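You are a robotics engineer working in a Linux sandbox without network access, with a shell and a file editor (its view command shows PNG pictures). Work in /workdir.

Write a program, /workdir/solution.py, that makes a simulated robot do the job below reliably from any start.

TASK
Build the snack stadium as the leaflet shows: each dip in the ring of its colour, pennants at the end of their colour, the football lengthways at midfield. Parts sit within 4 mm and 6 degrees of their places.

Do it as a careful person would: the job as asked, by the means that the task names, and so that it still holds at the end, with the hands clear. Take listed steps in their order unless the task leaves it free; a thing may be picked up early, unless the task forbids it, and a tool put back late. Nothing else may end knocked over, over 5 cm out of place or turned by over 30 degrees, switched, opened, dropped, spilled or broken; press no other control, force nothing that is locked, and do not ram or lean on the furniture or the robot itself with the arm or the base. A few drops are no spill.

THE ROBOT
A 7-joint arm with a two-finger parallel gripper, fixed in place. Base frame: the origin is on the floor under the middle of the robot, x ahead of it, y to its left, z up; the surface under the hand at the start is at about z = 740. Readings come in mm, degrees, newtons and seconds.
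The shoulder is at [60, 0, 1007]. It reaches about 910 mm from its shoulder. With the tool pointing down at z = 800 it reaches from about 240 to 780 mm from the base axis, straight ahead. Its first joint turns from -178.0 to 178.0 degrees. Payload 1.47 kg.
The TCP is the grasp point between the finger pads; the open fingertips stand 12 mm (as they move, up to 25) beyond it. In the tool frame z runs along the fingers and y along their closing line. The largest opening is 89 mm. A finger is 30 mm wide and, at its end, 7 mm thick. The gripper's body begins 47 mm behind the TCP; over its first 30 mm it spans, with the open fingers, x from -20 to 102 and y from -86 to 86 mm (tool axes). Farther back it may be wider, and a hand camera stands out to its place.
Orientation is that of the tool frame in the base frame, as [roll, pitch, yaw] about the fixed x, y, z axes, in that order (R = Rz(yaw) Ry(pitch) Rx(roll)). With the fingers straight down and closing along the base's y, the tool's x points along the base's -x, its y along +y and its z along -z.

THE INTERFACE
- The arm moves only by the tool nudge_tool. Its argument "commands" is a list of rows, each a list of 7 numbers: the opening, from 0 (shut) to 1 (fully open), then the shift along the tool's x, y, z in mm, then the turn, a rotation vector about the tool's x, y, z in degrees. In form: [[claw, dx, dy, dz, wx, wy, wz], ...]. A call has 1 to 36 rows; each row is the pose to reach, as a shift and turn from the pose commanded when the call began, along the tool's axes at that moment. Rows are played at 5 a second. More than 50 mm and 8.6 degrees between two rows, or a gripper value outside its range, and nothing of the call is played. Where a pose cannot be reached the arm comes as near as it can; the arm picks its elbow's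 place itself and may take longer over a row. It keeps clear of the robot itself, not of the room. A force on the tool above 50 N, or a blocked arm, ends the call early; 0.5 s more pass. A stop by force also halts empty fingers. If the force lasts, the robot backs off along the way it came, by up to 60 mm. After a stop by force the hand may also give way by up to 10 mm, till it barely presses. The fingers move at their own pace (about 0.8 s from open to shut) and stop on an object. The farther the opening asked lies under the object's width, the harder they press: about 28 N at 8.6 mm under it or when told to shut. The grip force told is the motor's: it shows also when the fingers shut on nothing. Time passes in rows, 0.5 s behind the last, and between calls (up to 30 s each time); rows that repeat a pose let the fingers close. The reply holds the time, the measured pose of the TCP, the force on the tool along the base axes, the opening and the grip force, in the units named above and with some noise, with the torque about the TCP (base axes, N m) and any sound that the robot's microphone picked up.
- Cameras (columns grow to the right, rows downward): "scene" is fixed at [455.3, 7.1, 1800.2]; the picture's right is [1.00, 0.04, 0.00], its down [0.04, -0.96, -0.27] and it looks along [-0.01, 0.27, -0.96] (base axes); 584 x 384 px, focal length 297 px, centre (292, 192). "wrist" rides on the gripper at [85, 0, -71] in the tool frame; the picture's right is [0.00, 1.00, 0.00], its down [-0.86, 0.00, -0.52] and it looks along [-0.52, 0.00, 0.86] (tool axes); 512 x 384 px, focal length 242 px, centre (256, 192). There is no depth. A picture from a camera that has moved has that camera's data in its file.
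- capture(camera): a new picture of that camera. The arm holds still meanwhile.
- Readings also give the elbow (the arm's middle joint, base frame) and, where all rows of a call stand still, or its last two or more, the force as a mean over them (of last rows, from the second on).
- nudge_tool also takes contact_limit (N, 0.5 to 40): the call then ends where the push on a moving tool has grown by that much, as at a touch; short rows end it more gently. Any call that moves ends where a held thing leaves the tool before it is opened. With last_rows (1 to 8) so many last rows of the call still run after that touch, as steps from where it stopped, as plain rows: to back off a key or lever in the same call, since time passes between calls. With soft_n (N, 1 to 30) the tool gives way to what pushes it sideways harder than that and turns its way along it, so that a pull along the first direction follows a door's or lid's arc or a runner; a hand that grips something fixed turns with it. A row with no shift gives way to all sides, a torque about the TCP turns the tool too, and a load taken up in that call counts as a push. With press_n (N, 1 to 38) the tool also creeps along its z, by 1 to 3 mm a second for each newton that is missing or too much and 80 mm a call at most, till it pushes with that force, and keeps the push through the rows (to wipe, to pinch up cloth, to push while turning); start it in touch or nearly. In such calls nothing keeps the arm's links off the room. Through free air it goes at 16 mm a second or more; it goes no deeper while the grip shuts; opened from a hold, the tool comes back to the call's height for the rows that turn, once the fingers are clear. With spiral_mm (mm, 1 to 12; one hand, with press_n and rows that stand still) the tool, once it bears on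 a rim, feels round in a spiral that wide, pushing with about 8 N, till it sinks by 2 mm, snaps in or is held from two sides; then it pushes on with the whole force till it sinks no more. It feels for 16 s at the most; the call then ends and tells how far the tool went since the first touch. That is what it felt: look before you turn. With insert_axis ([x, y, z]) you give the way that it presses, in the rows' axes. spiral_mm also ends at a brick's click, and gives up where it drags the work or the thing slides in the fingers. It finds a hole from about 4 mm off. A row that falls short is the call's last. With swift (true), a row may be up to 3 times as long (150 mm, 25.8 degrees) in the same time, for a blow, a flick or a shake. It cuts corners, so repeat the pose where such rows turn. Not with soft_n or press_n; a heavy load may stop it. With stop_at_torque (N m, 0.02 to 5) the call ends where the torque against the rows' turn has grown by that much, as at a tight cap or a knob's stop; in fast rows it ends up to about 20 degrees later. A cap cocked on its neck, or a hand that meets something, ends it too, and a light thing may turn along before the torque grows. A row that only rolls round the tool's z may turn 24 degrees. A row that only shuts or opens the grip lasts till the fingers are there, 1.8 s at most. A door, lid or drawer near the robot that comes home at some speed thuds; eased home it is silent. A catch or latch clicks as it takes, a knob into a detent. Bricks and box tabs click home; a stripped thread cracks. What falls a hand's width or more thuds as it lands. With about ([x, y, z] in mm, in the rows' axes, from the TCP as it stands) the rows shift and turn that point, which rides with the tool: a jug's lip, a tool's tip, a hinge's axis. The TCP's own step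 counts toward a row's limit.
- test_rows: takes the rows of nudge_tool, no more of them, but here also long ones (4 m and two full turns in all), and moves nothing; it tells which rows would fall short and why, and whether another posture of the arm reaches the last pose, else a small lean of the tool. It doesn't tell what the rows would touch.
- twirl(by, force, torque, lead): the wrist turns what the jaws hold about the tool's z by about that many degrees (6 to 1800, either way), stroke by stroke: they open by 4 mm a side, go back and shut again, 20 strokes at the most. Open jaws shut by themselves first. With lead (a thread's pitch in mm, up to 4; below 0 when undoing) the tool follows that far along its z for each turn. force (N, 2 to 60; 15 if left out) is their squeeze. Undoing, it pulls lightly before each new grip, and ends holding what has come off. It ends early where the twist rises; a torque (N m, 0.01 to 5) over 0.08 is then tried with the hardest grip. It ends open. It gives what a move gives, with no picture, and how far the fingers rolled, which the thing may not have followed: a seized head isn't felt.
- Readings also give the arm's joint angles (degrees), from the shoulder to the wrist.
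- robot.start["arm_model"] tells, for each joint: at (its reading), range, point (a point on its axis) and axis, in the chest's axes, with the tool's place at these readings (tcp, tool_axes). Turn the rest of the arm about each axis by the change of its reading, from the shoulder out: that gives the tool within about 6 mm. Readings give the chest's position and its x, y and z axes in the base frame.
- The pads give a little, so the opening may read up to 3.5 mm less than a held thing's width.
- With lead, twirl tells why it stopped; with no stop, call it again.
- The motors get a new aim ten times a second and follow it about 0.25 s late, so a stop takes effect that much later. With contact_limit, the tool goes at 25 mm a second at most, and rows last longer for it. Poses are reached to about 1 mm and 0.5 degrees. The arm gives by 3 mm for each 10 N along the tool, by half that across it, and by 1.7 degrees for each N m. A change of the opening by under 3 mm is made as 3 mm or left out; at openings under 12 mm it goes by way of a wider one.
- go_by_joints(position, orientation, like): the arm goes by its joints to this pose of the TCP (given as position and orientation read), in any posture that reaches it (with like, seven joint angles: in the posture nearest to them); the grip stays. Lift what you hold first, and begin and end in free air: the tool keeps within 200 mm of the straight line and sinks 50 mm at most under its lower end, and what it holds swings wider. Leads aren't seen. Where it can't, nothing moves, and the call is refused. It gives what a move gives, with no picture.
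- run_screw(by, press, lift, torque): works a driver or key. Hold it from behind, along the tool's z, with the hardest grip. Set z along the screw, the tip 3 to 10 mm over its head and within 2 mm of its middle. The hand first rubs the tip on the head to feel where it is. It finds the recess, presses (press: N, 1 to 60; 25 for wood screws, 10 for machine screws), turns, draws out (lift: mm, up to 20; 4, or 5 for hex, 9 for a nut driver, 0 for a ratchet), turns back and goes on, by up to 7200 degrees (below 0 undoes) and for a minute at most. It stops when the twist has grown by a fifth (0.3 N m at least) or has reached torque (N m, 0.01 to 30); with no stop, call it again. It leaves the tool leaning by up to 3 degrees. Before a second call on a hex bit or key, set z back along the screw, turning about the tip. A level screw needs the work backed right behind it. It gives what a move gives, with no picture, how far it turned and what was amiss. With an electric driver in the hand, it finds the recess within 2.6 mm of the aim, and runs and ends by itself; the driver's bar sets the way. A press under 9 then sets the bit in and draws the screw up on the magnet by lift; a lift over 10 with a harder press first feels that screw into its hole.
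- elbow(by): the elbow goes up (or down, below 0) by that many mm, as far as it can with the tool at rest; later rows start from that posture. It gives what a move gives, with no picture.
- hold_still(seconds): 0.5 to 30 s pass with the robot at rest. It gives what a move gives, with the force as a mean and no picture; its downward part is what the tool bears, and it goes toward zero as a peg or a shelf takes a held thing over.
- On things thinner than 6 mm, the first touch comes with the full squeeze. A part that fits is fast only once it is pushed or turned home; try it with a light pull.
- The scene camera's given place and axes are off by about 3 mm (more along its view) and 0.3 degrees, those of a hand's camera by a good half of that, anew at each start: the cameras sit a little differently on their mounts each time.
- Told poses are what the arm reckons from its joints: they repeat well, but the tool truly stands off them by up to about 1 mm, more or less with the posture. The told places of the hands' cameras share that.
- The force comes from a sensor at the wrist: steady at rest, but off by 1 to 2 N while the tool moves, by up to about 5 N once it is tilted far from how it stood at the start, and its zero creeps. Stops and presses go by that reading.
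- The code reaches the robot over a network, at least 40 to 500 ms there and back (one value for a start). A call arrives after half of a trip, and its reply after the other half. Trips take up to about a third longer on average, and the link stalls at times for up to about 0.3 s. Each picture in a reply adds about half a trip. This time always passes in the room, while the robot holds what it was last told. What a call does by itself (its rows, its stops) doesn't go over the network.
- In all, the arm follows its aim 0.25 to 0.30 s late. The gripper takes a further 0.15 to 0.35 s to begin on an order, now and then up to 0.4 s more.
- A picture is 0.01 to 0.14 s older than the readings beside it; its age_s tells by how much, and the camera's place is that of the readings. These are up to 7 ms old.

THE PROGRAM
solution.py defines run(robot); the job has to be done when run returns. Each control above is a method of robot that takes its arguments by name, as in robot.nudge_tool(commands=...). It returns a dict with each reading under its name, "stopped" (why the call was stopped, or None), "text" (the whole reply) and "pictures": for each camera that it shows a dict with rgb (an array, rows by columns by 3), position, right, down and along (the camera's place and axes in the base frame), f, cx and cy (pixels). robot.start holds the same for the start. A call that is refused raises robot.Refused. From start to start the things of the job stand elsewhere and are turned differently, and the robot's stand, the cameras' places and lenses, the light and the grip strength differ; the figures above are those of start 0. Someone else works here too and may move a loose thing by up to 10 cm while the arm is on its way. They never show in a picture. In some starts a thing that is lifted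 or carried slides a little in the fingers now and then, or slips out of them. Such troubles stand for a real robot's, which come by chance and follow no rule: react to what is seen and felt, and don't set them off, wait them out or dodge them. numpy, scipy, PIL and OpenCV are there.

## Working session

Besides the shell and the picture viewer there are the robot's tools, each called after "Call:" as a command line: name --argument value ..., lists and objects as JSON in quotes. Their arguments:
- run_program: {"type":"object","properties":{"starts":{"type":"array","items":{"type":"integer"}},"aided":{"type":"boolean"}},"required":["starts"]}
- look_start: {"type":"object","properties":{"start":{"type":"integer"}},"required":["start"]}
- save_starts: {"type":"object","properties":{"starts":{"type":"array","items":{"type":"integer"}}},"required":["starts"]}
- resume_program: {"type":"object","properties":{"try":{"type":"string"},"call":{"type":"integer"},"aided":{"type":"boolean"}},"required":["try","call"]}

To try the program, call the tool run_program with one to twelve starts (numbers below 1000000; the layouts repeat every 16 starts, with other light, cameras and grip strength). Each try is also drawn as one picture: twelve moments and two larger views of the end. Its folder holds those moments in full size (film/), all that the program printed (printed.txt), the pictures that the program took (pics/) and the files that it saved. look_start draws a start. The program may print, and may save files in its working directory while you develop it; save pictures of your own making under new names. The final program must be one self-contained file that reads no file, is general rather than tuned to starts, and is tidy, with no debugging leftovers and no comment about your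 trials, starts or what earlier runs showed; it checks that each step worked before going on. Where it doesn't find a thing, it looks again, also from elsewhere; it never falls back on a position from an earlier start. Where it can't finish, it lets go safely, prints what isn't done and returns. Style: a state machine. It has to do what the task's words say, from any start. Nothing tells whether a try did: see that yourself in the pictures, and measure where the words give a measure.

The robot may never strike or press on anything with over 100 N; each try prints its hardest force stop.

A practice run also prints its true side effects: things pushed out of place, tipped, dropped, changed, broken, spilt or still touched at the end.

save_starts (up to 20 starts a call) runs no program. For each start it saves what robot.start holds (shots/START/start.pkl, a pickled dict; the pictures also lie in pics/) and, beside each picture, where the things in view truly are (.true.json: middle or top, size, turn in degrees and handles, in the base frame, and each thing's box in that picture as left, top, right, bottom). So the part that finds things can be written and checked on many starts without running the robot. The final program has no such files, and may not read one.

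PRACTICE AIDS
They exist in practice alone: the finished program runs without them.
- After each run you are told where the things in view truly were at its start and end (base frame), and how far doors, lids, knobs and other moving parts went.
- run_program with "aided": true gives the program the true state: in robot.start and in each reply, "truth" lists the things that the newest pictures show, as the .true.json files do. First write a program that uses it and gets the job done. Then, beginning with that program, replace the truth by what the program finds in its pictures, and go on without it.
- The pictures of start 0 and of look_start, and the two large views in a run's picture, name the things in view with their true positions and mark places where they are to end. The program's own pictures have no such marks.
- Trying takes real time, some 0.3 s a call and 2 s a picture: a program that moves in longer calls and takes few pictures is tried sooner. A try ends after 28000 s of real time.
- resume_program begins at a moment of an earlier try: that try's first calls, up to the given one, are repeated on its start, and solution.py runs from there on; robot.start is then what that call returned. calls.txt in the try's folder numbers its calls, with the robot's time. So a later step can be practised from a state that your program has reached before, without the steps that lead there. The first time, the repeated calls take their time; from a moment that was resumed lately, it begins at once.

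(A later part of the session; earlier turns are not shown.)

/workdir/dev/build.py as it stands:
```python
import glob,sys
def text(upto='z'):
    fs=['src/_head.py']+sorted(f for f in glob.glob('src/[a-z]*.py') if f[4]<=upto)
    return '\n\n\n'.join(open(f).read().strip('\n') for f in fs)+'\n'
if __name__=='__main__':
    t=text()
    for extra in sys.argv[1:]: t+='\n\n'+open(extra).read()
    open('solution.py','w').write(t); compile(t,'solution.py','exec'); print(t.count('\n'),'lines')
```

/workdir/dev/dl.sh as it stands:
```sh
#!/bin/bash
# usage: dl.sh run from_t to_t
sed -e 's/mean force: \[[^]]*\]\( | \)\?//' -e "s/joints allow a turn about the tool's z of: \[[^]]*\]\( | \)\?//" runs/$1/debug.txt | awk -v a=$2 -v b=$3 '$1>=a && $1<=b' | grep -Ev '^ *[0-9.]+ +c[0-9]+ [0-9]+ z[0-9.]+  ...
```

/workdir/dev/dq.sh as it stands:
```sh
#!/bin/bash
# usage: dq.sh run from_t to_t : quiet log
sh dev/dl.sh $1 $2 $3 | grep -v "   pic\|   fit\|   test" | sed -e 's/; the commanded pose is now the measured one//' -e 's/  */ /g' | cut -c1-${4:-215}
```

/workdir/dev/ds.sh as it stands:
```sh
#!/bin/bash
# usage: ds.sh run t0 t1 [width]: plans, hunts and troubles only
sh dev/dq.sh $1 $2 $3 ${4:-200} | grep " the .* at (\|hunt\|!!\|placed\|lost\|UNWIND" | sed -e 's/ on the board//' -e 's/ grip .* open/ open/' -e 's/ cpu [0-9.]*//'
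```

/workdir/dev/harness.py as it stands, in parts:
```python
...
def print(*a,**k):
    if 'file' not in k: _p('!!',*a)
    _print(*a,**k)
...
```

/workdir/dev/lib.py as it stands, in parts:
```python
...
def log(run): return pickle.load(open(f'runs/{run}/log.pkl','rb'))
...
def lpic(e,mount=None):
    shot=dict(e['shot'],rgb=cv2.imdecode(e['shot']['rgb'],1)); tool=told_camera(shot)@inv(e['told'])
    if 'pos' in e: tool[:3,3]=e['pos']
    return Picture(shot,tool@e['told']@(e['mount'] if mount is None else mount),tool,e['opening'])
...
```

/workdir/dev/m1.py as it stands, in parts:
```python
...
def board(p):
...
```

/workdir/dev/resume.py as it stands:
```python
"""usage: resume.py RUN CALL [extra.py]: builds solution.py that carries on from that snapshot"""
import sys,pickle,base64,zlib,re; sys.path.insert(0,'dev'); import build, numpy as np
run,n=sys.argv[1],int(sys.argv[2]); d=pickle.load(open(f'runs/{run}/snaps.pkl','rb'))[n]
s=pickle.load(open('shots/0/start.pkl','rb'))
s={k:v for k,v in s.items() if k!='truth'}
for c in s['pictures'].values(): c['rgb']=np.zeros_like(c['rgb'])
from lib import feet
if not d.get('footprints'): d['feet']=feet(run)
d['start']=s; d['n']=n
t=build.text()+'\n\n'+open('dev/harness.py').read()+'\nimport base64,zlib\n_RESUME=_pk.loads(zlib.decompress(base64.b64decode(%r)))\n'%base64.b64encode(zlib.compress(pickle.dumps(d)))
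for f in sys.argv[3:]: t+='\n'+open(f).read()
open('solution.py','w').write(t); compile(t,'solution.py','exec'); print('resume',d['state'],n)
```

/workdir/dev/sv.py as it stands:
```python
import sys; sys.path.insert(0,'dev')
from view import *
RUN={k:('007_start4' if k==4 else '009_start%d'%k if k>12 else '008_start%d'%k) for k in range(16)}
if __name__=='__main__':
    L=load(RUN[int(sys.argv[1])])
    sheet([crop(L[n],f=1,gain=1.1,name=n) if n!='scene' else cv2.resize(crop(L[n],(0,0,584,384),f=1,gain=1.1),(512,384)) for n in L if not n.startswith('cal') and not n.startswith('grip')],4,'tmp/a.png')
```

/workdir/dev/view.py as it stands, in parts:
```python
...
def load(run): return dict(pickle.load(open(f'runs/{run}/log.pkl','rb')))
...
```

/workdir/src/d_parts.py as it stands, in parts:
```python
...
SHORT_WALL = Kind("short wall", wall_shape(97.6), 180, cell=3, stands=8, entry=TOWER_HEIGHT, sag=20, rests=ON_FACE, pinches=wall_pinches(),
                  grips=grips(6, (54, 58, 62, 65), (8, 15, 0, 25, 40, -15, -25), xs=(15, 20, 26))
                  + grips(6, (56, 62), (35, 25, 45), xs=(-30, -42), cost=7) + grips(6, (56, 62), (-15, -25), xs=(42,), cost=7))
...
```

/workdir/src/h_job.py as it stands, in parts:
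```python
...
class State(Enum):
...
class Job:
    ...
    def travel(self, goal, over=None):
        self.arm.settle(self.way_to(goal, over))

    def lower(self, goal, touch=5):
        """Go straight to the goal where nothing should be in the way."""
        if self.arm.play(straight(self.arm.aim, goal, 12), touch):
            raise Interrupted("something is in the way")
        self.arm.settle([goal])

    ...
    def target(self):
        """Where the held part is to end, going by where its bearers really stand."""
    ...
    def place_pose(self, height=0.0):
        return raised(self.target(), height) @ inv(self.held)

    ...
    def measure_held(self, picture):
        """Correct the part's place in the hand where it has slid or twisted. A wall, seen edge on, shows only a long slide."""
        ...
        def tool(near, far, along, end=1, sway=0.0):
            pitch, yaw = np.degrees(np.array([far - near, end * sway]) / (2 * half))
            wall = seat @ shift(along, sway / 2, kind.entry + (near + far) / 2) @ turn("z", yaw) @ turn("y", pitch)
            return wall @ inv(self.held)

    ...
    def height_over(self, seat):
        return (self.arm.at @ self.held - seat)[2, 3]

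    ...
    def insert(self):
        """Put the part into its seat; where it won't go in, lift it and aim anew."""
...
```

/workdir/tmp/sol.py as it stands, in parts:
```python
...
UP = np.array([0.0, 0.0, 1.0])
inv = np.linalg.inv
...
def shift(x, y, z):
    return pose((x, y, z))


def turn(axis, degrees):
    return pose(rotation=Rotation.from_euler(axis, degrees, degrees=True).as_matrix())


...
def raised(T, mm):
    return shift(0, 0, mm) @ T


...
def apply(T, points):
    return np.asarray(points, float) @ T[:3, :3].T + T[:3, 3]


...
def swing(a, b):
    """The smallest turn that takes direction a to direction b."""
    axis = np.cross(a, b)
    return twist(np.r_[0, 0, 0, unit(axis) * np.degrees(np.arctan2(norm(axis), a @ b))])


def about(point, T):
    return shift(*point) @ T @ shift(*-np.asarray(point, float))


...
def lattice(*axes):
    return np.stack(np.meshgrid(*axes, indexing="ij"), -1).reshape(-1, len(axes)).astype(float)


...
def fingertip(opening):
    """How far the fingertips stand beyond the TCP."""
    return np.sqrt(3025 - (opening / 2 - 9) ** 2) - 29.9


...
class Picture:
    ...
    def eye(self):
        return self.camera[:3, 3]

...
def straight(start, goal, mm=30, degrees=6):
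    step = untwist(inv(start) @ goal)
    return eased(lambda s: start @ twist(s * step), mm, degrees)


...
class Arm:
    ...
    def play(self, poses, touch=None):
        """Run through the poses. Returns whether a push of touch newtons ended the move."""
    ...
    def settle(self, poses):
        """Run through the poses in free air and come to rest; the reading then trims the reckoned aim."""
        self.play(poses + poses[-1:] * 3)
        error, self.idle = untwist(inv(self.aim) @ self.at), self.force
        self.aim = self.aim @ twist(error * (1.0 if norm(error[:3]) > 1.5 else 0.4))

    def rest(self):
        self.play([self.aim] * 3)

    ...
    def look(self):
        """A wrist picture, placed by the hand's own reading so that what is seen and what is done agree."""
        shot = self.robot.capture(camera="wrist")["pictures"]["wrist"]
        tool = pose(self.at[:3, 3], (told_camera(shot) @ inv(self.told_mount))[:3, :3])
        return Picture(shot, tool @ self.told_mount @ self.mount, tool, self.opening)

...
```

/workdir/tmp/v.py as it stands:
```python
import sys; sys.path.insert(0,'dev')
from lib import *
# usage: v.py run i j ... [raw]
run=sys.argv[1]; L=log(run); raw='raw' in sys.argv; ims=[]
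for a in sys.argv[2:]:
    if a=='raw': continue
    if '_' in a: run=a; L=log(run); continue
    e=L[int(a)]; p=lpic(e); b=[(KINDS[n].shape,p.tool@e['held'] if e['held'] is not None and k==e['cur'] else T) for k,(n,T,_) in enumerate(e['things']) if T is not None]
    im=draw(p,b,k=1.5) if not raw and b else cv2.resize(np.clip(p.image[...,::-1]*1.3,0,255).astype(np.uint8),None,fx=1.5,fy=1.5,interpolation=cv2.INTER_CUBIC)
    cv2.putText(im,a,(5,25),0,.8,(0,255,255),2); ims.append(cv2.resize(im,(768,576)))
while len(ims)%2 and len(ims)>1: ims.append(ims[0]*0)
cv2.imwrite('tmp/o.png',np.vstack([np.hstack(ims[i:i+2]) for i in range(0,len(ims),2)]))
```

Call:
resume_program --try "032_start17" --call 527 --aided true

```text
start 17: the program ran to its end; ended at 1370 s after 88 calls; force stops 0; side effects: st wall3 on the floor; picture: runs/033_start17/film.png
truly, at the start (base frame, mm): stadium field middle [419.0, 416.0, 761.0], turned -43.0 degrees; corner tower middle [162.0, 469.0, 778.0], turned 151.0 degrees; corner tower middle [233.0, 534.0, 778.0], turned -55.0 degrees; corner tower middle [382.0, 707.0, 778.0], turned 101.0 degrees; corner tower middle [296.0, 608.0, 778.0], turned -174.0 degrees; long stadium wall middle [203.0, 601.0, 777.0], turned 45.0 degrees; long stadium wall middle [175.0, 629.0, 777.0], turned 45.0 degrees; short stadium wall middle [147.0, 658.0, 777.0], turned 45.0 degrees; short stadium wall middle [119.0, 686.0, 777.0], turned 45.0 degrees; salsa dip middle [521.0, 202.0, 758.0], turned 132.0 degrees; guacamole dip middle [484.0, 136.0, 758.0], turned -151.0 degrees; queso dip middle [597.0, 155.0, 758.0], turned 128.0 degrees; sour cream dip middle [560.0, 87.0, 758.0], turned -62.0 degrees; goal post middle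 [636.0, 465.0, 792.0], turned -45.0 degrees; goal post middle [709.0, 372.0, 792.0], turned 91.0 degrees; scoreboard middle [653.0, 181.0, 767.0], turned -47.0 degrees
truly, at the end (base frame, mm): stadium field middle [419.0, 416.0, 761.0], turned -43.0 degrees; corner tower middle [454.0, 233.0, 789.0], turned 137.0 degrees; corner tower middle [604.0, 394.0, 789.0], turned -42.0 degrees; corner tower middle [384.0, 598.0, 789.0], turned 47.0 degrees; corner tower middle [234.0, 437.0, 789.0], turned 137.0 degrees; long stadium wall middle [345.0, 334.0, 781.0], turned 137.0 degrees; long stadium wall middle [494.0, 496.0, 781.0], turned 137.0 degrees; short stadium wall middle [309.0, 517.0, 781.0], turned 47.0 degrees; salsa dip middle [425.0, 513.0, 770.0], turned -147.0 degrees; guacamole dip middle [516.0, 429.0, 770.0], turned -128.0 degrees; queso dip middle [324.0, 404.0, 770.0], turned 171.0 degrees; sour cream dip middle [415.0, 320.0, 770.0], turned -39.0 degrees; goal post middle [337.0, 493.0, 804.0], turned -43.0 degrees; goal post middle [502.0, 339.0, 804.0], turned 137.0 degrees; scoreboard middle [653.0, 181.0, 767.0], turned -47.0 degrees; blue pennant middle [670.0, 282.0, 791.0], turned 51.0 degrees
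Not done: the short wall at (150, 0) on the board
Not done: the scoreboard at (0, 110) on the board
Not done: the blue pennant at (-150, 110) on the board
Not done: the orange pennant at (150, 110) on the board
Not done: the orange pennant at (150, -110) on the board
Not done: the blue pennant at (-150, -110) on the board
```

```bash
cd /workdir; sh dev/dq.sh 033_start17 1150 1260 220 | head -40; grep "   pic" runs/033_start17/debug.txt | awk '$1>1190 && $1<1260' | tr '\n' ';'
```

```text
1171.8 GRASP call 536
1174.2 c537 4 z780.8 F[-0.8, -1.0, -1.2] M[0.2, -0.17, 0.04] w62.7 g0 
1176.6 c538 8 co2.5 z776.2 F[-0.5, -1.0, -1.0] M[0.18, -0.13, 0.05] w62.7 g0 
1177.9 c539 3 z778.3 F[-0.7, -1.0, -1.4] M[0.22, -0.21, 0.03] w62.7 g0 
1180.1 c540 4 z778.2 F[-0.6, -1.1, -1.3] M[0.23, -0.18, 0.05] w57.9 g28 
1182.1 c541 5 co5 z807.9 F[-0.7, -1.1, -1.7] M[0.2, -0.18, 0.03] w57.9 g28 
1182.1 CARRY call 541
1192.1 SET_DOWN call 543
1192.1 held s0.92 n137 [ 0.35 -0.06 0.7 0.07 -0.17 -0.12] SLID [-0.99 0.08 -0.04 -0.28 -0.15 -0.43]
1197.6 c545 15 co4 [34.41 2.65 -0.3 0.18 -0.06 -0.2 ] F[-1.57 -0.44 -0.98] M[ 0.1 0.1 -0.16] w57.9 g28 
1197.6 held s0.72 n137 [-0.08 0.05 -0. -0.03 -0.11 0.06] SLID [ 0.03 0.11 0.05 0.04 0.09 -0.24]
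1200.3 c547 7 co4 [ 9.4 0.23 -0.04 0.2 0.09 0.16] F[-1.98 -0.33 -0.98] M[ 0.11 0.1 -0.2 ] w57.9 g28 
1202.5 c548 7 [ 4.81 -0.05 0.04 0.2 0.09 0.16] F[-1.78 -0.39 -1.05] M[ 0.11 0.11 -0.18] w57.9 g28 
1205.9 c549 20 co1.8 [ 4.69 -5.04 0.31 0.3 0.09 0.16] F[-1.81 0.04 -1.06] M[ 0.12 0.12 -0.21] w57.9 g28 stopped in row 14: TOUCH
1207.5 c550 4 [ 4.69 -5.09 0.29 0.2 0.09 0.16] F[-1.89 -0.17 -0.84] M[ 0.11 0.11 -0.22] w57.9 g28 
1209.3 c551 7 co2.5 [ 0.96 -4.8 0.42 0.2 0.09 0.16] F[-1. -0.05 -1.2 ] M[ 0.13 0.16 -0.23] w57.9 g28 stopped in row 6: TOUCH
1211.3 c552 4 z843.5 F[-0.4, 1.2, -1.4] M[-0.25, 0.06, 0.13] w78.1 g0 heard: thud, thud
1213.0 c554 3 z843.5 F[-0.3, 0.9, -1.4] M[-0.23, 0.07, 0.1] w78.1 g0 
1214.7 c556 3 z843.5 F[-0.2, 1.0, -1.2] M[-0.21, 0.07, 0.1] w78.1 g0 
1219.4 c557 20 z1002.6 F[-0.3, 1.1, -1.2] M[-0.22, 0.07, 0.11] w78.1 g0 
1219.4 CHOOSE call 557 [ 38 40 -3 60 -10 128 -16]
1219.4 EXAMINE call 557
1250.1 hunt short wall 25 pics 5 None cpu 4 []
1250.1 CHOOSE call 573 [ -5 -10 23 115 9 74 86]
1250.1 SEARCH call 573
1192.1    pic 3 call 544;1197.6    pic 4 call 546;1211.3    pic 5 call 553;1213.0    pic 6 call 555;1227.2    pic 7 call 561;1233.0    pic 8 call 564;1238.3    pic 9 call 567;1244.3    pic 10 call 570;1250.1    pic 11 call 573;1259.3    pic 12 call 577;
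```

```bash
cd /workdir && python tmp/v.py 033_start17 3 4 5 6 
```

```text
(no output)
```

View /workdir/tmp/o.png

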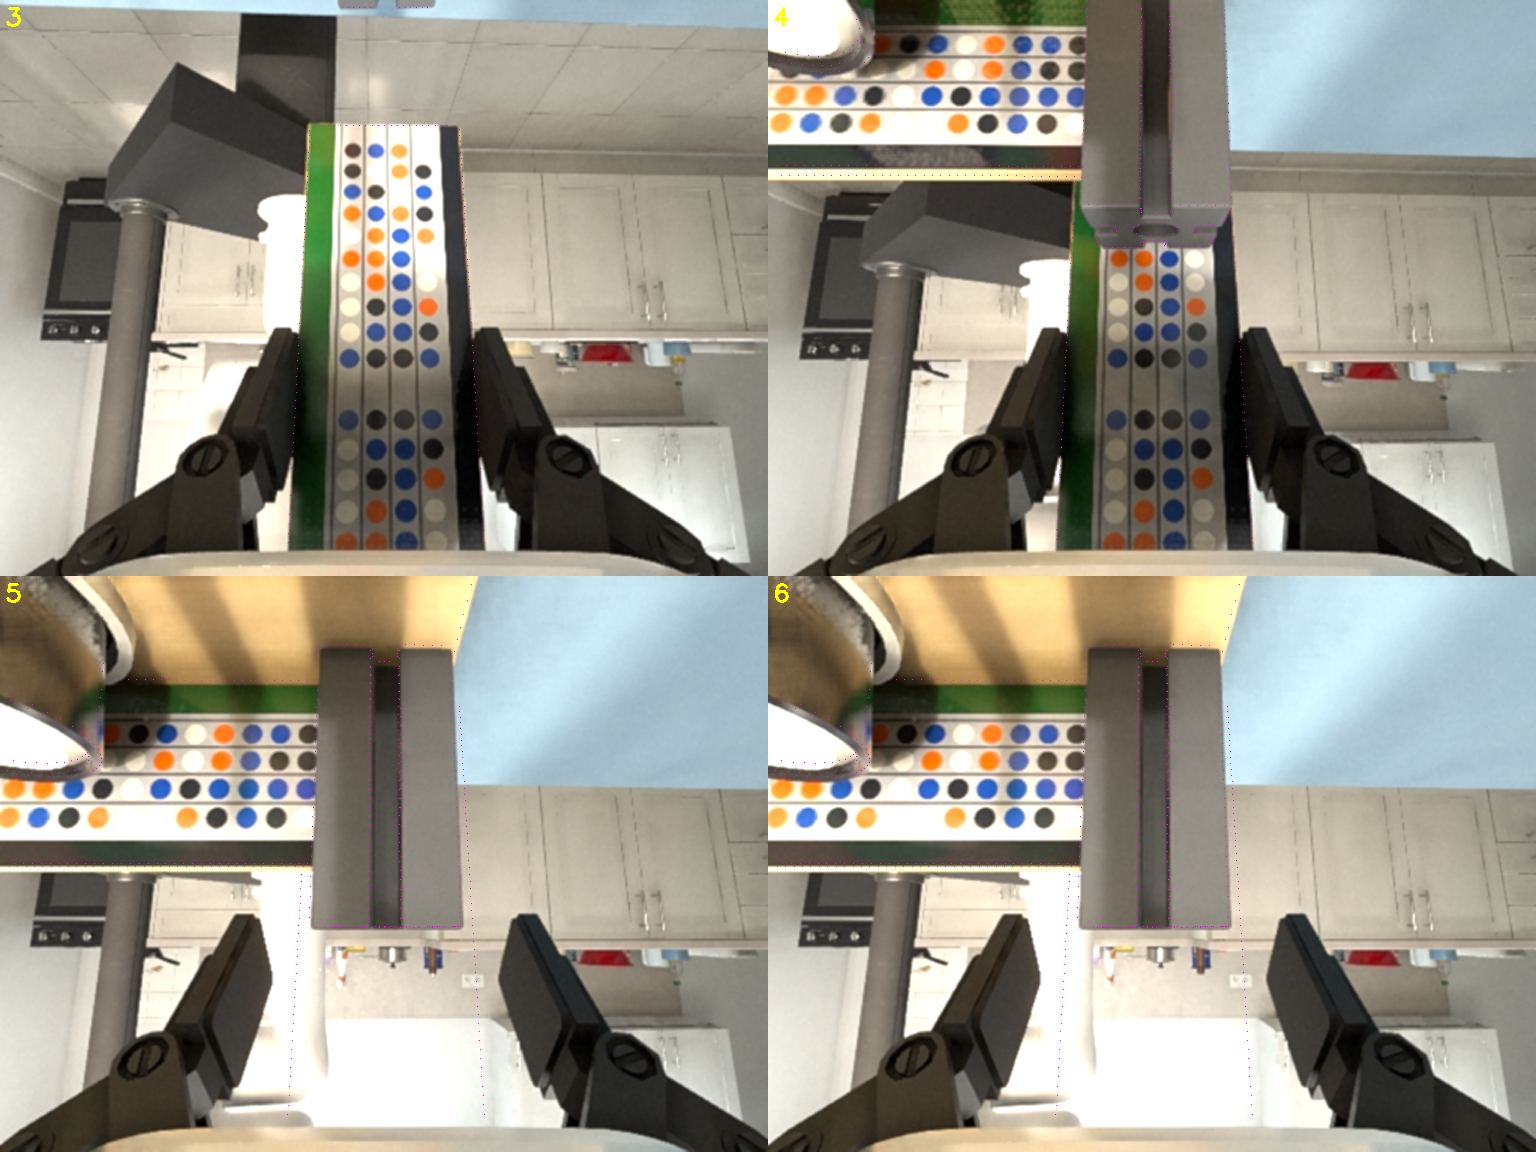

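```bash
cd /workdir && cat > tmp/watch.py <<'EOF'
# open in steps, with pictures
_sj=Arm.set_jaws
def _set(self,o):
    if _ST['state']=='set_down':
        self.look()
        for w in (53,57,60.5,64,68):
            _sj(self,w); self.look()
    _sj(self,o)
Arm.set_jaws=_set
_STOP=lambda j,name: name=='choose' and _ST['t']>1190
EOF
grep "SET_DOWN\|CARRY" runs/033_start17/debug.txt | head -3; python dev/resume.py 033_start17 543 tmp/watch.py
```

```text
1182.1 CARRY call 541
1192.1 SET_DOWN call 543
resume set_down 543
```

Call:
resume_program --try "033_start17" --call 543 --aided true

```text
start 17: the program ran to its end; ended at 1227 s after 21 calls; force stops 0; side effects: st wall3 on the floor; picture: runs/034_start17/film.png
truly, at the start (base frame, mm): stadium field middle [419.0, 416.0, 761.0], turned -43.0 degrees; corner tower middle [162.0, 469.0, 778.0], turned 151.0 degrees; corner tower middle [233.0, 534.0, 778.0], turned -55.0 degrees; corner tower middle [382.0, 707.0, 778.0], turned 101.0 degrees; corner tower middle [296.0, 608.0, 778.0], turned -174.0 degrees; long stadium wall middle [203.0, 601.0, 777.0], turned 45.0 degrees; long stadium wall middle [175.0, 629.0, 777.0], turned 45.0 degrees; short stadium wall middle [147.0, 658.0, 777.0], turned 45.0 degrees; short stadium wall middle [119.0, 686.0, 777.0], turned 45.0 degrees; salsa dip middle [521.0, 202.0, 758.0], turned 132.0 degrees; guacamole dip middle [484.0, 136.0, 758.0], turned -151.0 degrees; queso dip middle [597.0, 155.0, 758.0], turned 128.0 degrees; sour cream dip middle [560.0, 87.0, 758.0], turned -62.0 degrees; goal post middle [636.0, 465.0, 792.0], turned -45.0 degrees; goal post middle [709.0, 372.0, 792.0], turned 91.0 degrees; scoreboard middle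 [653.0, 181.0, 767.0], turned -47.0 degrees
truly, at the end (base frame, mm): stadium field middle [419.0, 416.0, 761.0], turned -43.0 degrees; corner tower middle [454.0, 233.0, 789.0], turned 137.0 degrees; corner tower middle [384.0, 598.0, 789.0], turned 47.0 degrees; corner tower middle [234.0, 437.0, 789.0], turned 137.0 degrees; long stadium wall middle [345.0, 334.0, 781.0], turned 137.0 degrees; long stadium wall middle [494.0, 496.0, 781.0], turned 137.0 degrees; short stadium wall middle [309.0, 517.0, 781.0], turned 47.0 degrees; salsa dip middle [425.0, 513.0, 770.0], turned -147.0 degrees; sour cream dip middle [415.0, 320.0, 770.0], turned -39.0 degrees; goal post middle [337.0, 493.0, 804.0], turned -43.0 degrees; scoreboard middle [653.0, 181.0, 767.0], turned -47.0 degrees; blue pennant middle [670.0, 282.0, 791.0], turned 51.0 degrees; orange pennant middle [703.0, 256.0, 791.0], turned 51.0 degrees; blue pennant middle [736.0, 229.0, 791.0], turned 51.0 degrees; orange pennant middle [769.0, 203.0, 791.0], turned 51.0 degrees; pennant holder middle [706.0, 225.0, 754.0], turned -39.0 degrees
Not done: the short wall at (150, 0) on the board
Not done: the scoreboard at (0, 110) on the board
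Not done: the blue pennant at (-150, 110) on the board
Not done: the orange pennant at (150, 110) on the board
Not done: the orange pennant at (150, -110) on the board
Not done: the blue pennant at (-150, -110) on the board
```

```bash
cd /workdir && sh dev/dl.sh 034_start17 1190 1260 | cut -c1-170 | head -30; python - <<'EOF'
import sys; sys.path.insert(0,'dev')
from lib import *
L=log('034_start17'); ims=[]
for i in range(2,8):
    e=L[i]; p=lpic(e); im=np.clip(p.image[...,::-1]*1.3,0,255).astype(np.uint8); cv2.putText(im,'%d w%.1f'%(i,e['opening']),(5,25),0,.8,(0,0,255),2); ims.append(im)
    print(i,[(q['name'],np.round(q['centre'],1),q.get('tilt')) for q in e['truth'] if 'short' in q['name'] and q['centre'][2]>800])
cv2.imwrite('tmp/o.png',np.vstack([np.hstack(ims[:3]),np.hstack(ims[3:])]))
EOF
```

```text
1197.6    c545 15 co4 [34.69  2.59 -0.3   0.2  -0.06 -0.2 ] F[-1.57 -0.52 -1.19] M[ 0.12  0.12 -0.17] w57.9 g28 
1197.6    pic 1 call 546
1197.6      held s0.74 n137 [-0.01  0.05  0.03 -0.03 -0.06  0.06] 
1200.3    c547 7 co4 [ 9.56  0.68 -0.1   0.2  -0.06 -0.2 ] F[-1.98 -0.4  -0.91] M[ 0.1   0.11 -0.2 ] w57.9 g27 
1202.5    c548 7  [ 5.    0.06  0.06  0.2  -0.06 -0.2 ] F[-1.88 -0.32 -0.98] M[ 0.11  0.1  -0.19] w57.9 g28 
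1206.1    c549 20 co1.8 [ 4.59 -5.14  0.32  0.2  -0.06 -0.2 ] F[-1.82  0.12 -0.85] M[ 0.1  0.1 -0.2] w57.9 g28 stopped in row 15: TOUCH
1207.7    c550 4  [ 4.59 -5.14  0.32  0.2  -0.06 -0.2 ] F[-1.8  -0.1  -0.92] M[ 0.12  0.11 -0.22] w57.9 g28 
1209.6    c551 7 co2.5 [ 0.76 -4.94  0.09  0.2  -0.06 -0.2 ] F[-1.47 -0.43 -0.83] M[ 0.09  0.11 -0.27] w57.9 g28 stopped in row 6: TOUCH
1209.6    pic 2 call 552
1211.5    c553 4  z843.2 F[-0.3, 1.1, -1.5] M[-0.23, 0.08, 0.11] w57.9 g17 
1211.5    pic 3 call 554
1213.8    c555 4  z843.2 F[-0.3, 1.0, -1.1] M[-0.2, 0.06, 0.11] w57.3 g0 heard: thud, thud
1213.8    pic 4 call 556
1215.7    c557 4  z843.2 F[-0.3, 1.3, -1.3] M[-0.24, 0.08, 0.13] w60.5 g0 
1215.7    pic 5 call 558
1217.5    c559 4  z843.2 F[-0.4, 1.1, -1.3] M[-0.22, 0.06, 0.13] w64.3 g0 
1217.5    pic 6 call 560
1219.4    c561 4  z843.2 F[0.1, 0.9, -1.2] M[-0.2, 0.11, 0.07] w68.5 g0 
1219.4    pic 7 call 562
1222.0    c563 4  z843.2 F[-0.3, 1.1, -1.6] M[-0.25, 0.1, 0.12] w78.4 g0 
1227.0    c564 21  z1003.5 F[-0.2, 1.2, -1.4] M[-0.23, 0.09, 0.1] w78.4 g0 
1227.0 !! Not done: the short wall at (150, 0) on the board
1227.0 !! Not done: the scoreboard at (0, 110) on the board
1227.0 !! Not done: the blue pennant at (-150, 110) on the board
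1227.0 !! Not done: the orange pennant at (150, 110) on the board
1227.0 !! Not done: the orange pennant at (150, -110) on the board
1227.0 !! Not done: the blue pennant at (-150, -110) on the board
2 [('short stadium wall', array([441., 219., 838.]), 90)]
3 [('short stadium wall', array([441., 219., 838.]), 90)]
4 []
5 []
6 []
7 []
```

View /workdir/tmp/o.png

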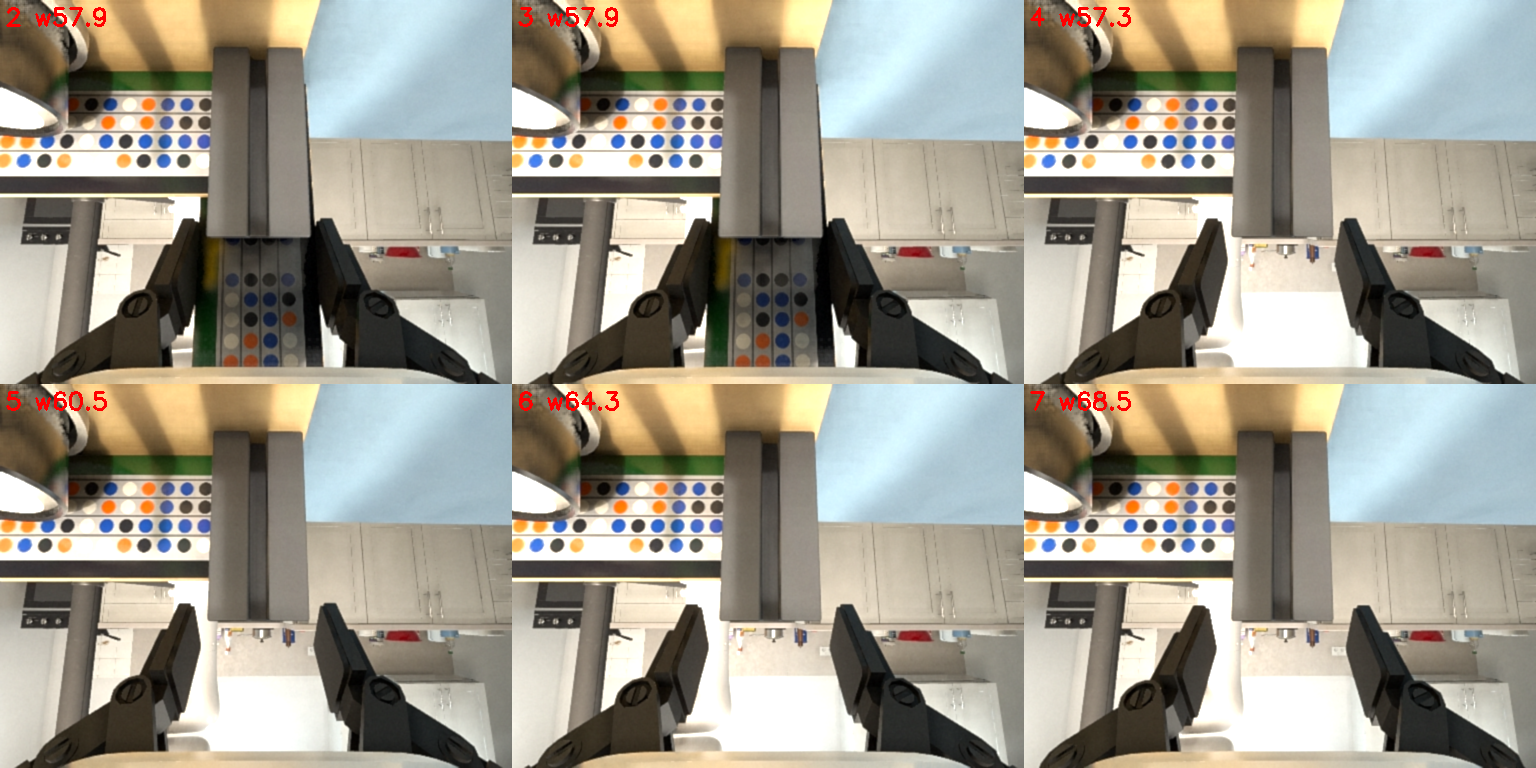

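```bash
cd /workdir && cat > tmp/watch.py <<'EOF'
# a quick picture after opening
_sj=Arm.set_jaws
def _set(self,o):
    if _ST['state']=='set_down':
        self.look(); self.claw=o
        self.play([raised(self.aim,0.6)])
        for k in range(4): self.look()
    _sj(self,o)
Arm.set_jaws=_set
_STOP=lambda j,name: name=='choose' and _ST['t']>1190
EOF
python dev/resume.py 033_start17 543 tmp/watch.py
```

```text
resume set_down 543
```

Call:
resume_program --try "033_start17" --call 543 --aided true

```text
start 17: the program ran to its end; ended at 1219 s after 16 calls; force stops 0; side effects: st wall3 on the floor; picture: runs/035_start17/film.png
truly, at the start (base frame, mm): stadium field middle [419.0, 416.0, 761.0], turned -43.0 degrees; corner tower middle [162.0, 469.0, 778.0], turned 151.0 degrees; corner tower middle [233.0, 534.0, 778.0], turned -55.0 degrees; corner tower middle [382.0, 707.0, 778.0], turned 101.0 degrees; corner tower middle [296.0, 608.0, 778.0], turned -174.0 degrees; long stadium wall middle [203.0, 601.0, 777.0], turned 45.0 degrees; long stadium wall middle [175.0, 629.0, 777.0], turned 45.0 degrees; short stadium wall middle [147.0, 658.0, 777.0], turned 45.0 degrees; short stadium wall middle [119.0, 686.0, 777.0], turned 45.0 degrees; salsa dip middle [521.0, 202.0, 758.0], turned 132.0 degrees; guacamole dip middle [484.0, 136.0, 758.0], turned -151.0 degrees; queso dip middle [597.0, 155.0, 758.0], turned 128.0 degrees; sour cream dip middle [560.0, 87.0, 758.0], turned -62.0 degrees; goal post middle [636.0, 465.0, 792.0], turned -45.0 degrees; goal post middle [709.0, 372.0, 792.0], turned 91.0 degrees; scoreboard middle [653.0, 181.0, 767.0], turned -47.0 degrees
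truly, at the end (base frame, mm): stadium field middle [419.0, 416.0, 761.0], turned -43.0 degrees; corner tower middle [454.0, 233.0, 789.0], turned 137.0 degrees; corner tower middle [384.0, 598.0, 789.0], turned 47.0 degrees; corner tower middle [234.0, 437.0, 789.0], turned 137.0 degrees; long stadium wall middle [345.0, 334.0, 781.0], turned 137.0 degrees; long stadium wall middle [494.0, 496.0, 781.0], turned 137.0 degrees; short stadium wall middle [309.0, 517.0, 781.0], turned 47.0 degrees; salsa dip middle [425.0, 513.0, 770.0], turned -147.0 degrees; sour cream dip middle [415.0, 320.0, 770.0], turned -39.0 degrees; goal post middle [337.0, 493.0, 804.0], turned -43.0 degrees; scoreboard middle [653.0, 181.0, 767.0], turned -47.0 degrees; blue pennant middle [670.0, 282.0, 791.0], turned 51.0 degrees; orange pennant middle [703.0, 256.0, 791.0], turned 51.0 degrees; blue pennant middle [736.0, 229.0, 791.0], turned 51.0 degrees; orange pennant middle [769.0, 203.0, 791.0], turned 51.0 degrees; pennant holder middle [706.0, 225.0, 754.0], turned -39.0 degrees
Not done: the short wall at (150, 0) on the board
Not done: the scoreboard at (0, 110) on the board
Not done: the blue pennant at (-150, 110) on the board
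Not done: the orange pennant at (150, 110) on the board
Not done: the orange pennant at (150, -110) on the board
Not done: the blue pennant at (-150, -110) on the board
```

```bash
cd /workdir && sh dev/dl.sh 035_start17 1208 1216 | cut -c1-170 | head -12; python - <<'EOF'
import sys; sys.path.insert(0,'dev')
from lib import *
L=log('035_start17'); ims=[]
for i in range(2,6):
    e=L[i]; p=lpic(e); im=np.clip(p.image[...,::-1]*1.3,0,255).astype(np.uint8); cv2.putText(im,'%d w%.1f'%(i,e['opening']),(5,25),0,.8,(0,0,255),2); ims.append(im)
    print(i,e['t'],[(q['name'],np.round(q['centre'],1),q.get('tilt')) for q in e['truth'] if 'short' in q['name'] and q['centre'][0]>380])
cv2.imwrite('tmp/o.png',np.hstack(ims[:3]))
EOF
```

```text
1209.5    c551 7 co2.5 [ 0.79 -4.88  0.16  0.22 -0.07 -0.2 ] F[-1.07 -0.47 -1.05] M[ 0.11  0.12 -0.24] w57.9 g28 stopped in row 6: TOUCH
1209.5    pic 2 call 552
1211.2    c553 1  z843.2 F[-0.1, 1.0, -1.3] M[-0.2, 0.08, 0.1] w78.1 g0 
1211.2    pic 3 call 554
1211.2    pic 4 call 555
1211.2    pic 5 call 556
1211.2    pic 6 call 557
1214.1    c558 4  z843.2 F[-0.2, 1.2, -1.1] M[-0.22, 0.06, 0.13] w78.1 g0 
2 1209.5 [('short stadium wall', array([441., 219., 838.]), 90)]
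3 1211.2 []
4 1211.2 []
5 1211.2 []
```

View /workdir/tmp/o.png

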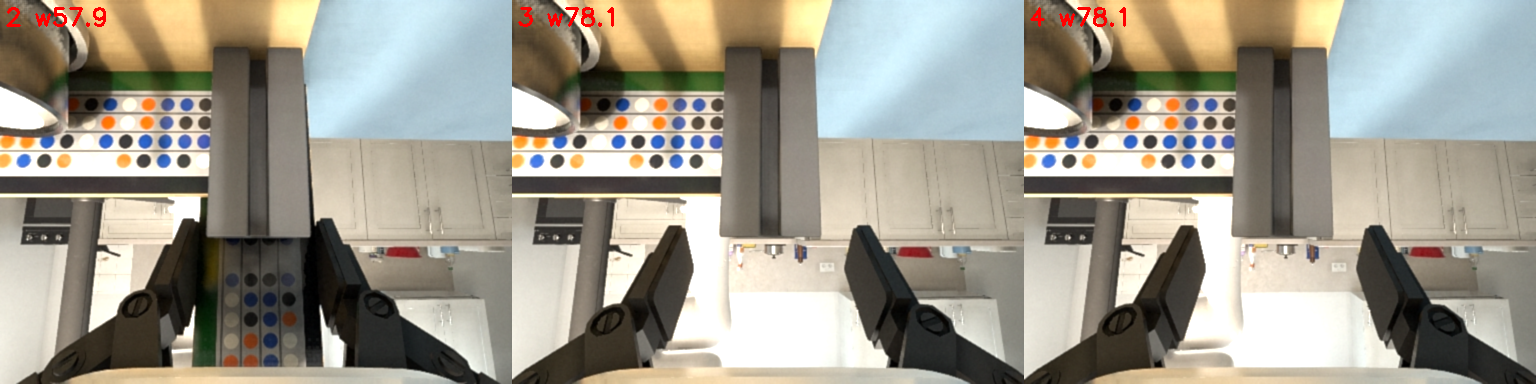

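```bash
cd /workdir && python - <<'EOF'
import sys; sys.path.insert(0,'dev')
from lib import *
L=log('035_start17'); e=L[2]; p=lpic(e); B=[T for n,T,_ in e['things'] if n=='board'][0]
def hit(p,u,v,z):
    d=p.camera[:3,:3]@inv(p.lens)@[u,v,1]; return p.eye+d*(z-p.eye[2])/d[2]
print('eye',apply(inv(B),p.eye))
for u,v in((340,138),(500,139)): print(apply(inv(B),hit(p,u,v,e['table'])))
W=p.tool@e['held']; print(apply(inv(B)@W,SHORT_WALL.shape.corners))
print('pads',apply(inv(B)@p.tool,lattice([-15,15],[-29,29],[fingertip(58)])), 'dir',(inv(B)@p.tool)[:3,2])
print('in tool',apply(e['held'],SHORT_WALL.shape.corners))
EOF
grep -l "REST.* w 58\|w 58 REST" runs/*/debug.txt | head -30
```

```text
eye [148.92  -6.59  86.37]
[ 227.93 -217.34    1.28]
[ 376.46 -217.99    1.59]
runs/030_start9/debug.txt
runs/031_start16/debug.txt
runs/032_start17/debug.txt
runs/032_start24/debug.txt
runs/033_start17/debug.txtTraceback (most recent call last):
  File "<stdin>", line 8, in <module>
ValueError: matmul: Input operand 1 does not have enough dimensions (has 0, gufunc core with signature (n?,k),(k,m?)->(n?,m?) requires 1)
```

```bash
cd /workdir && python - <<'EOF'
import sys; sys.path.insert(0,'dev')
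from lib import *
L=log('035_start17'); e=L[2]; p=lpic(e); B=[T for n,T,_ in e['things'] if n=='board'][0]; H=L[1]['held']
W=p.tool@H; print(apply(inv(B)@W,SHORT_WALL.shape.corners))
print('pads',apply(inv(B)@p.tool,lattice([-15,15],[-29,29],[fingertip(58)])), 'dir',(inv(B)@p.tool)[:3,2])
print('in tool',apply(H,SHORT_WALL.shape.corners))
EOF
for r in 030_start9 031_start16; do sh dev/ds.sh $r 0 9999 190 | grep -A2 "w 58 REST"; done | head -20; ls runs | tr '\n' ' ' | tail -c 700
```

```text
[[ 122.05 -125.05  195.73]
 [ 121.1  -141.36    1.22]
 [ 121.08 -135.38    0.71]
 [ 122.04 -119.07  195.23]
 [ 179.45 -124.94  195.44]
 [ 178.5  -141.26    0.93]
 [ 178.48 -135.28    0.43]
 [ 179.43 -118.97  194.94]]
pads [[ 121.4  -143.79  101.83]
 [ 179.39 -143.43  101.68]
 [ 121.21 -124.25   79.07]
 [ 179.21 -123.89   78.92]] dir [ 0.   -0.76 -0.65]
in tool [[-74.04 -28.47 -54.05]
 [ 62.93 -29.02  85.03]
 [ 67.2  -28.99  80.82]
 [-69.76 -28.45 -58.26]
 [-74.1   28.92 -53.77]
 [ 62.86  28.38  85.32]
 [ 67.14  28.41  81.11]
 [-69.83  28.95 -57.98]]
1062.5 the short wall at (150, 0) cost 36.2 open 78/78 at [ -1.57 -24.27 29. ] w 58 REST [ 356. -312. 743.] u[-0.87 -0.5 0. ] back 0 0 pick [ 48. 551
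1152.6 hunt short wall 25 pics 5 [ 330.5 -326. 744. ] u[-0.86 -0.5 0.04] marks [ 1.71 -2.07] [([330.0, -326.0, 743.0], 90)]
1152.6 the short wall at (150, 0) cost 36.0 open 78/78 at [ 7.8 23.04 29. ] w 58 REST [ 356. -312. 743.] u[-0.87 -0.5 0. ] back 0 0 pick [-50. 432. 7
1233.0 hunt short wall 25 pics 5 [ 329.6 -326.4 743.3] u[-0.87 -0.49 -0.01] marks [ 1.8 -2.16] [([330.0, -326.0, 743.0], 90)]
1233.0 the short wall at (150, 0) cost 35.7 open 78/78 at [ 7.8 23.04 29. ] w 58 REST [ 356. -312. 743.] u[-0.87 -0.5 0. ] back 0 0 pick [-51. 431. 7
1273.0 !! Interrupted in SET_DOWN: stopped in row 4: the held thing left the tool
1314.2 hunt short wall 70 pics 5 [ 330.6 -324.6 744. ] u[-0.86 -0.5 0.04] marks [ 1.4 -1.69] [([330.0, -325.0, 743.0], 90)]
--
1352.2 the short wall at (150, 0) cost 36.1 open 78/78 at [ -1.57 -24.27 29. ] w 58 REST [ 356. -312. 743.] u[-0.87 -0.5 0. ] back 0 0 pick [-50. 425
1432.0 hunt short wall 25 pics 5 [ 330.7 -325.5 744.2] u[-0.87 -0.5 0.04] marks [ 1.71 -2.08] [([330.0, -326.0, 743.0], 90)]
1432.0 the short wall at (150, 0) cost 36.1 open 78/78 at [ 1.57 24.27 29. ] w 58 REST [ 356. -312. 743.] u[-0.87 -0.5 0. ] back 0 0 pick [-50. 425. 
1511.9 hunt short wall 25 pics 5 [ 329.9 -325.6 744.1] u[-0.87 -0.5 0.03] marks [ 1.74 -2.1 ] [([330.0, -326.0, 743.0], 90)]
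1511.9 the short wall at (150, 0) cost 36.0 open 78/78 at [ -7.8 -23.04 29. ] w 58 REST [ 356. -312. 743.] u[-0.87 -0.5 0. ] back 0 0 pick [-50. 431.
1591.8 hunt short wall 25 pics 5 [ 331.2 -326.1 743.9] u[-0.87 -0.5 0.03] marks [ 1.74 -2.1 ] [([331.0, -326.0, 743.0], 90)]
1591.8 the short wall at (150, 0) cost 36.0 open 78/78 at [ -7.8 -23.04 29. ] w 58 REST [ 356. -312. 743.] u[-0.87 -0.5 0. ] back 0 0 pick [-50. 432.
1671.1 hunt short wall 25 pics 5 [ 330.1 -325.6 744. ] u[-0.87 -0.5 0.03] marks [ 1.75 -2.12] [([330.0, -326.0, 743.0], 90)]
1671.1 the short wall at (150, 0) cost 36.0 open 78/78 at [ -7.8 -23.04 29. ] w 58 REST [ 356. -312. 743.] u[-0.87 -0.5 0. ] back 0 0 pick [-50. 431.
1749.9 hunt short wall 25 pics 5 [ 329.5 -326.6 743.5] u[-0.87 -0.5 -0.01] marks [ 1.79 -2.14] [([330.0, -327.0, 743.0], 90)]
1749.9 the short wall at (150, 0) cost 35.8 open 78/78 at [ 7.8 23.04 29. ] w 58 REST [ 356. -312. 743.] u[-0.87 -0.5 0. ] back 0 0 pick [-51. 431. 7
1788.0 !! Interrupted in SET_DOWN: stopped in row 7: the held thing left the tool
t7 008_start8 008_start9 009_start13 009_start14 009_start15 010_start0 011_start0 012_start0 013_start0 014_start0 015_start0 015_start1 015_start2 015_start3 016_start0 017_start0 018_start0 019_start0 020_start0 021_start4 021_start5 021_start6 021_start7 021_start8 021_start9 022_start0 023_start0 024_start10 024_start11 024_start5 024_start6 024_start7 024_start8 026_start10 026_start5 026_start6 026_start8 027_start8 028_start8 029_start10 030_start11 030_start12 030_start13 030_start14 030_start7 030_start9 031_start16 031_start17 031_start18 031_start19 031_start20 031_start21 032_start16 032_start17 032_start21 032_start22 032_start23 032_start24 033_start17 034_start17 035_start17 
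```

```bash
cd /workdir && ls runs/035_start17/film; tail -22 runs/035_start17/calls.txt | cut -c1-120
```

```text
00_1190s.png
01_1190s.png
02_1190s.png
03_1190s.png
04_1190s.png
05_1190s.png
06_1219s.png
07_1219s.png
08_1219s.png
09_1219s.png
10_1219s.png
11_1219s.png
538 1176.6 s nudge_tool
539 1177.9 s nudge_tool
540 1180.1 s nudge_tool
541 1182.1 s nudge_tool
542 1190.2 s nudge_tool
543 1192.1 s nudge_tool
544 1192.3 s capture
545 1197.6 s nudge_tool
546 1197.8 s capture
547 1200.3 s nudge_tool
548 1202.5 s nudge_tool
549 1206.1 s nudge_tool
550 1207.7 s nudge_tool
551 1209.5 s nudge_tool
552 1209.8 s capture
553 1211.2 s nudge_tool
554 1211.4 s capture
555 1211.7 s capture
556 1212.1 s capture
557 1212.4 s capture
558 1214.1 s nudge_tool
559 1218.8 s nudge_tool
```

```bash
cd /workdir && cat > tmp/watch.py <<'EOF'
# stand the wall upright in the open, let go, look
def _sd(self):
    arm,B=self.arm,self.world.board.at; rest=self.target(); _ST['state']='set_down'
    up=rest[:3,0]*np.sign(rest[2,0]); mid=apply(rest,(0,0,29))
    R=about(mid,swing(up,UP))@rest; new=apply(B,(240,-70,97.6))
    self.plan.rest=shift(*(new-mid))@R@inv(self.plan.place.turned)
    arm.settle(straight(arm.aim,self.place_pose(self.height_over(self.target())),15))
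    self.measure_held(arm.look())
    arm.settle(straight(arm.aim,self.place_pose(8),12))
    arm.play(straight(arm.aim,self.place_pose(-4),1.5),2.0)
    arm.look(); self.held=None; arm.claw=78
    arm.play([arm.aim@shift(0,0,-0.0)]); 
    for k in range(3): arm.look()
    arm.settle(straight(arm.aim,arm.aim@shift(0,0,-110),12)); arm.look()
    return State.END
Job.set_down=_sd
EOF
python dev/resume.py 033_start17 543 tmp/watch.py
cat > tmp/w.py <<'EOF'
import sys; sys.path.insert(0,'dev')
from lib import *
L=log(sys.argv[1]); ims=[]
for i,e in enumerate(L):
    B=[T for n,T,_ in e['things'] if n=='board'][0]
    print(i,e['t'],'w',e['opening'],[(q['name'][:5],apply(inv(B),q['centre']).round(1),q.get('tilt')) for q in e['truth'] if 'wall' in q['name'] and q.get('tilt',0)>5])
EOF
```

```text
resume set_down 543
```

Call:
resume_program --try "033_start17" --call 543 --aided true

```text
start 17: the program ran to its end; ended at 1397 s after 71 calls; force stops 5, the hardest at 72 N; side effects: none; picture: runs/036_start17/film.png
truly, at the start (base frame, mm): stadium field middle [419.0, 416.0, 761.0], turned -43.0 degrees; corner tower middle [162.0, 469.0, 778.0], turned 151.0 degrees; corner tower middle [233.0, 534.0, 778.0], turned -55.0 degrees; corner tower middle [382.0, 707.0, 778.0], turned 101.0 degrees; corner tower middle [296.0, 608.0, 778.0], turned -174.0 degrees; long stadium wall middle [203.0, 601.0, 777.0], turned 45.0 degrees; long stadium wall middle [175.0, 629.0, 777.0], turned 45.0 degrees; short stadium wall middle [147.0, 658.0, 777.0], turned 45.0 degrees; short stadium wall middle [119.0, 686.0, 777.0], turned 45.0 degrees; salsa dip middle [521.0, 202.0, 758.0], turned 132.0 degrees; guacamole dip middle [484.0, 136.0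, 758.0], turned -151.0 degrees; queso dip middle [597.0, 155.0, 758.0], turned 128.0 degrees; sour cream dip middle [560.0, 87.0, 758.0], turned -62.0 degrees; goal post middle [636.0, 465.0, 792.0], turned -45.0 degrees; goal post middle [709.0, 372.0, 792.0], turned 91.0 degrees; scoreboard middle [653.0, 181.0, 767.0], turned -47.0 degrees
truly, at the end (base frame, mm): stadium field middle [581.0, 288.0, 761.0], turned -22.0 degrees; corner tower middle [678.0, 129.0, 789.0], turned 158.0 degrees; corner tower middle [761.0, 333.0, 789.0], turned -22.0 degrees; corner tower middle [483.0, 446.0, 789.0], turned 71.0 degrees; corner tower middle [400.0, 242.0, 789.0], turned 155.0 degrees; long stadium wall middle [539.0, 185.0, 781.0], turned 158.0 degrees; long stadium wall middle [622.0, 389.0, 781.0], turned 158.0 degrees; short stadium wall middle [442.0, 343.0, 781.0], turned 68.0 degrees; short stadium wall middle [407.0, 405.0, 790.0], turned -3.0 degrees; salsa dip middle [551.0, 381.0, 770.0], turned -126.0 degrees; guacamole dip middle [666.0, 334.0, 770.0], turned -107.0 degrees; queso dip middle [495.0, 243.0, 770.0], turned -169.0 degrees; sour cream dip middle [610.0, 197.0, 770.0], turned -19.0 degrees; goal post middle [476.0, 331.0, 804.0], turned -22.0 degrees; goal post middle [685.0, 245.0, 804.0], turned 158.0 degrees; scoreboard middle [754.0, 139.0, 767.0], turned -34.0 degrees
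Interrupted in SET_DOWN: the arm fell short
Interrupted in CARRY: the arm fell short
Interrupted in CARRY: the arm fell short
Interrupted in CARRY: the arm fell short
Interrupted in CARRY: the arm fell short
Interrupted in SET_DOWN: stopped in row 36: the force on the tool passed its limit at 52 N (the readings are from after the stop); the commanded pose is now the measured one
Interrupted in SET_DOWN: stopped in row 36: the force on the tool passed its limit at 68 N (the readings are from after the stop); the commanded pose is now the measured one
Interrupted in CARRY: the arm fell short
Interrupted in CARRY: the arm fell short
Interrupted in SET_DOWN: stopped in row 2: the force on the tool passed its limit at 60 N (the readings are from after the stop); the commanded pose is now the measured one
Interrupted in CARRY: the arm fell short
Interrupted in CARRY: the arm fell short
Interrupted in SET_DOWN: stopped in row 2: the force on the tool passed its limit at 72 N (the readings are from after the stop); the commanded pose is now the measured one
Interrupted in CARRY: the arm fell short
Interrupted in CARRY: the arm fell short
Interrupted in SET_DOWN: stopped in row 36: the force on the tool passed its limit at 70 N (the readings are from after the stop); the commanded pose is now the measured one
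Interrupted in CARRY: the arm fell short
Interrupted in CARRY: the arm fell short
Interrupted in SET_DOWN: the arm fell short
Interrupted in CARRY: the arm fell short
Interrupted in FINISH: the arm fell short
Not done: the short wall at (150, 0) on the board
Not done: the scoreboard at (0, 110) on the board
Not done: the blue pennant at (-150, 110) on the board
Not done: the orange pennant at (150, 110) on the board
Not done: the orange pennant at (150, -110) on the board
Not done: the blue pennant at (-150, -110) on the board
```

```bash
cd /workdir && sh dev/dl.sh 036_start17 1190 1204 | cut -c1-420 | head -6; python - <<'EOF'
import pickle
s=pickle.load(open('shots/0/start.pkl','rb')); print(s['arm_model']['range'])
EOF
```

```text
1194.6    c544 15  [128.42  20.4  -27.98   0.07  -0.07  -1.1 ] F[-0.7  -0.19 -1.41] M[ 0.15  0.14 -0.11] w57.9 g28 out of reach, approached as far as the arm can: row 8 (row 8: the arm is stretched; short by 6.0 mm and 0.0 degrees
1194.6 !! Interrupted in SET_DOWN: the arm fell short
1194.6 RECOVER call 544
1197.6 CARRY call 546
1199.6    c547 11  z900.7 F[-0.3, 0.6, -1.5] M[-0.15, 0.04, 0.07] w57.9 g28 out of reach, approached as far as the arm can: row 6 (row 6: the arm is stretched; short by 8.0 mm and 0.0 degrees)
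1199.6 !! Interrupted in CARRY: the arm fell short
[[-175.0, 175.0], [-116.0, 118.0], [-175.0, 175.0], [-3.0, 181.0], [-175.0, 175.0], [-95.0, 178.0], [-175.0, 175.0]]
```

```bash
cd /workdir && cat > tmp/watch.py <<'EOF'
# stand the wall upright in the open, let go, look
def _sd(self):
  try:
    arm,B=self.arm,self.world.board.at; rest=self.target(); _ST['state']='set_down'
    up=rest[:3,0]*np.sign(rest[2,0]); mid=apply(rest,(0,0,29))
    R=about(mid,turn('z',90)@swing(up,UP))@rest; new=apply(B,(330,-150,97.6))
    self.plan.rest=shift(*(new-mid))@R@inv(self.plan.place.turned)
    self.travel(self.place_pose())
    self.measure_held(arm.look())
    self.lower(self.place_pose(8))
    arm.play(straight(arm.aim,self.place_pose(-4),1.5),2.0)
    arm.look(); self.held=None; arm.claw=78
    arm.play([arm.aim]); 
    for k in range(3): arm.look()
    arm.settle(straight(arm.aim,arm.aim@shift(0,0,-110),12)); arm.look()
  except Interrupted as e: print(e)
  return State.END
Job.set_down=_sd
Job.report=lambda s: None
EOF
python dev/resume.py 033_start17 543 tmp/watch.py
```

```text
resume set_down 543
```

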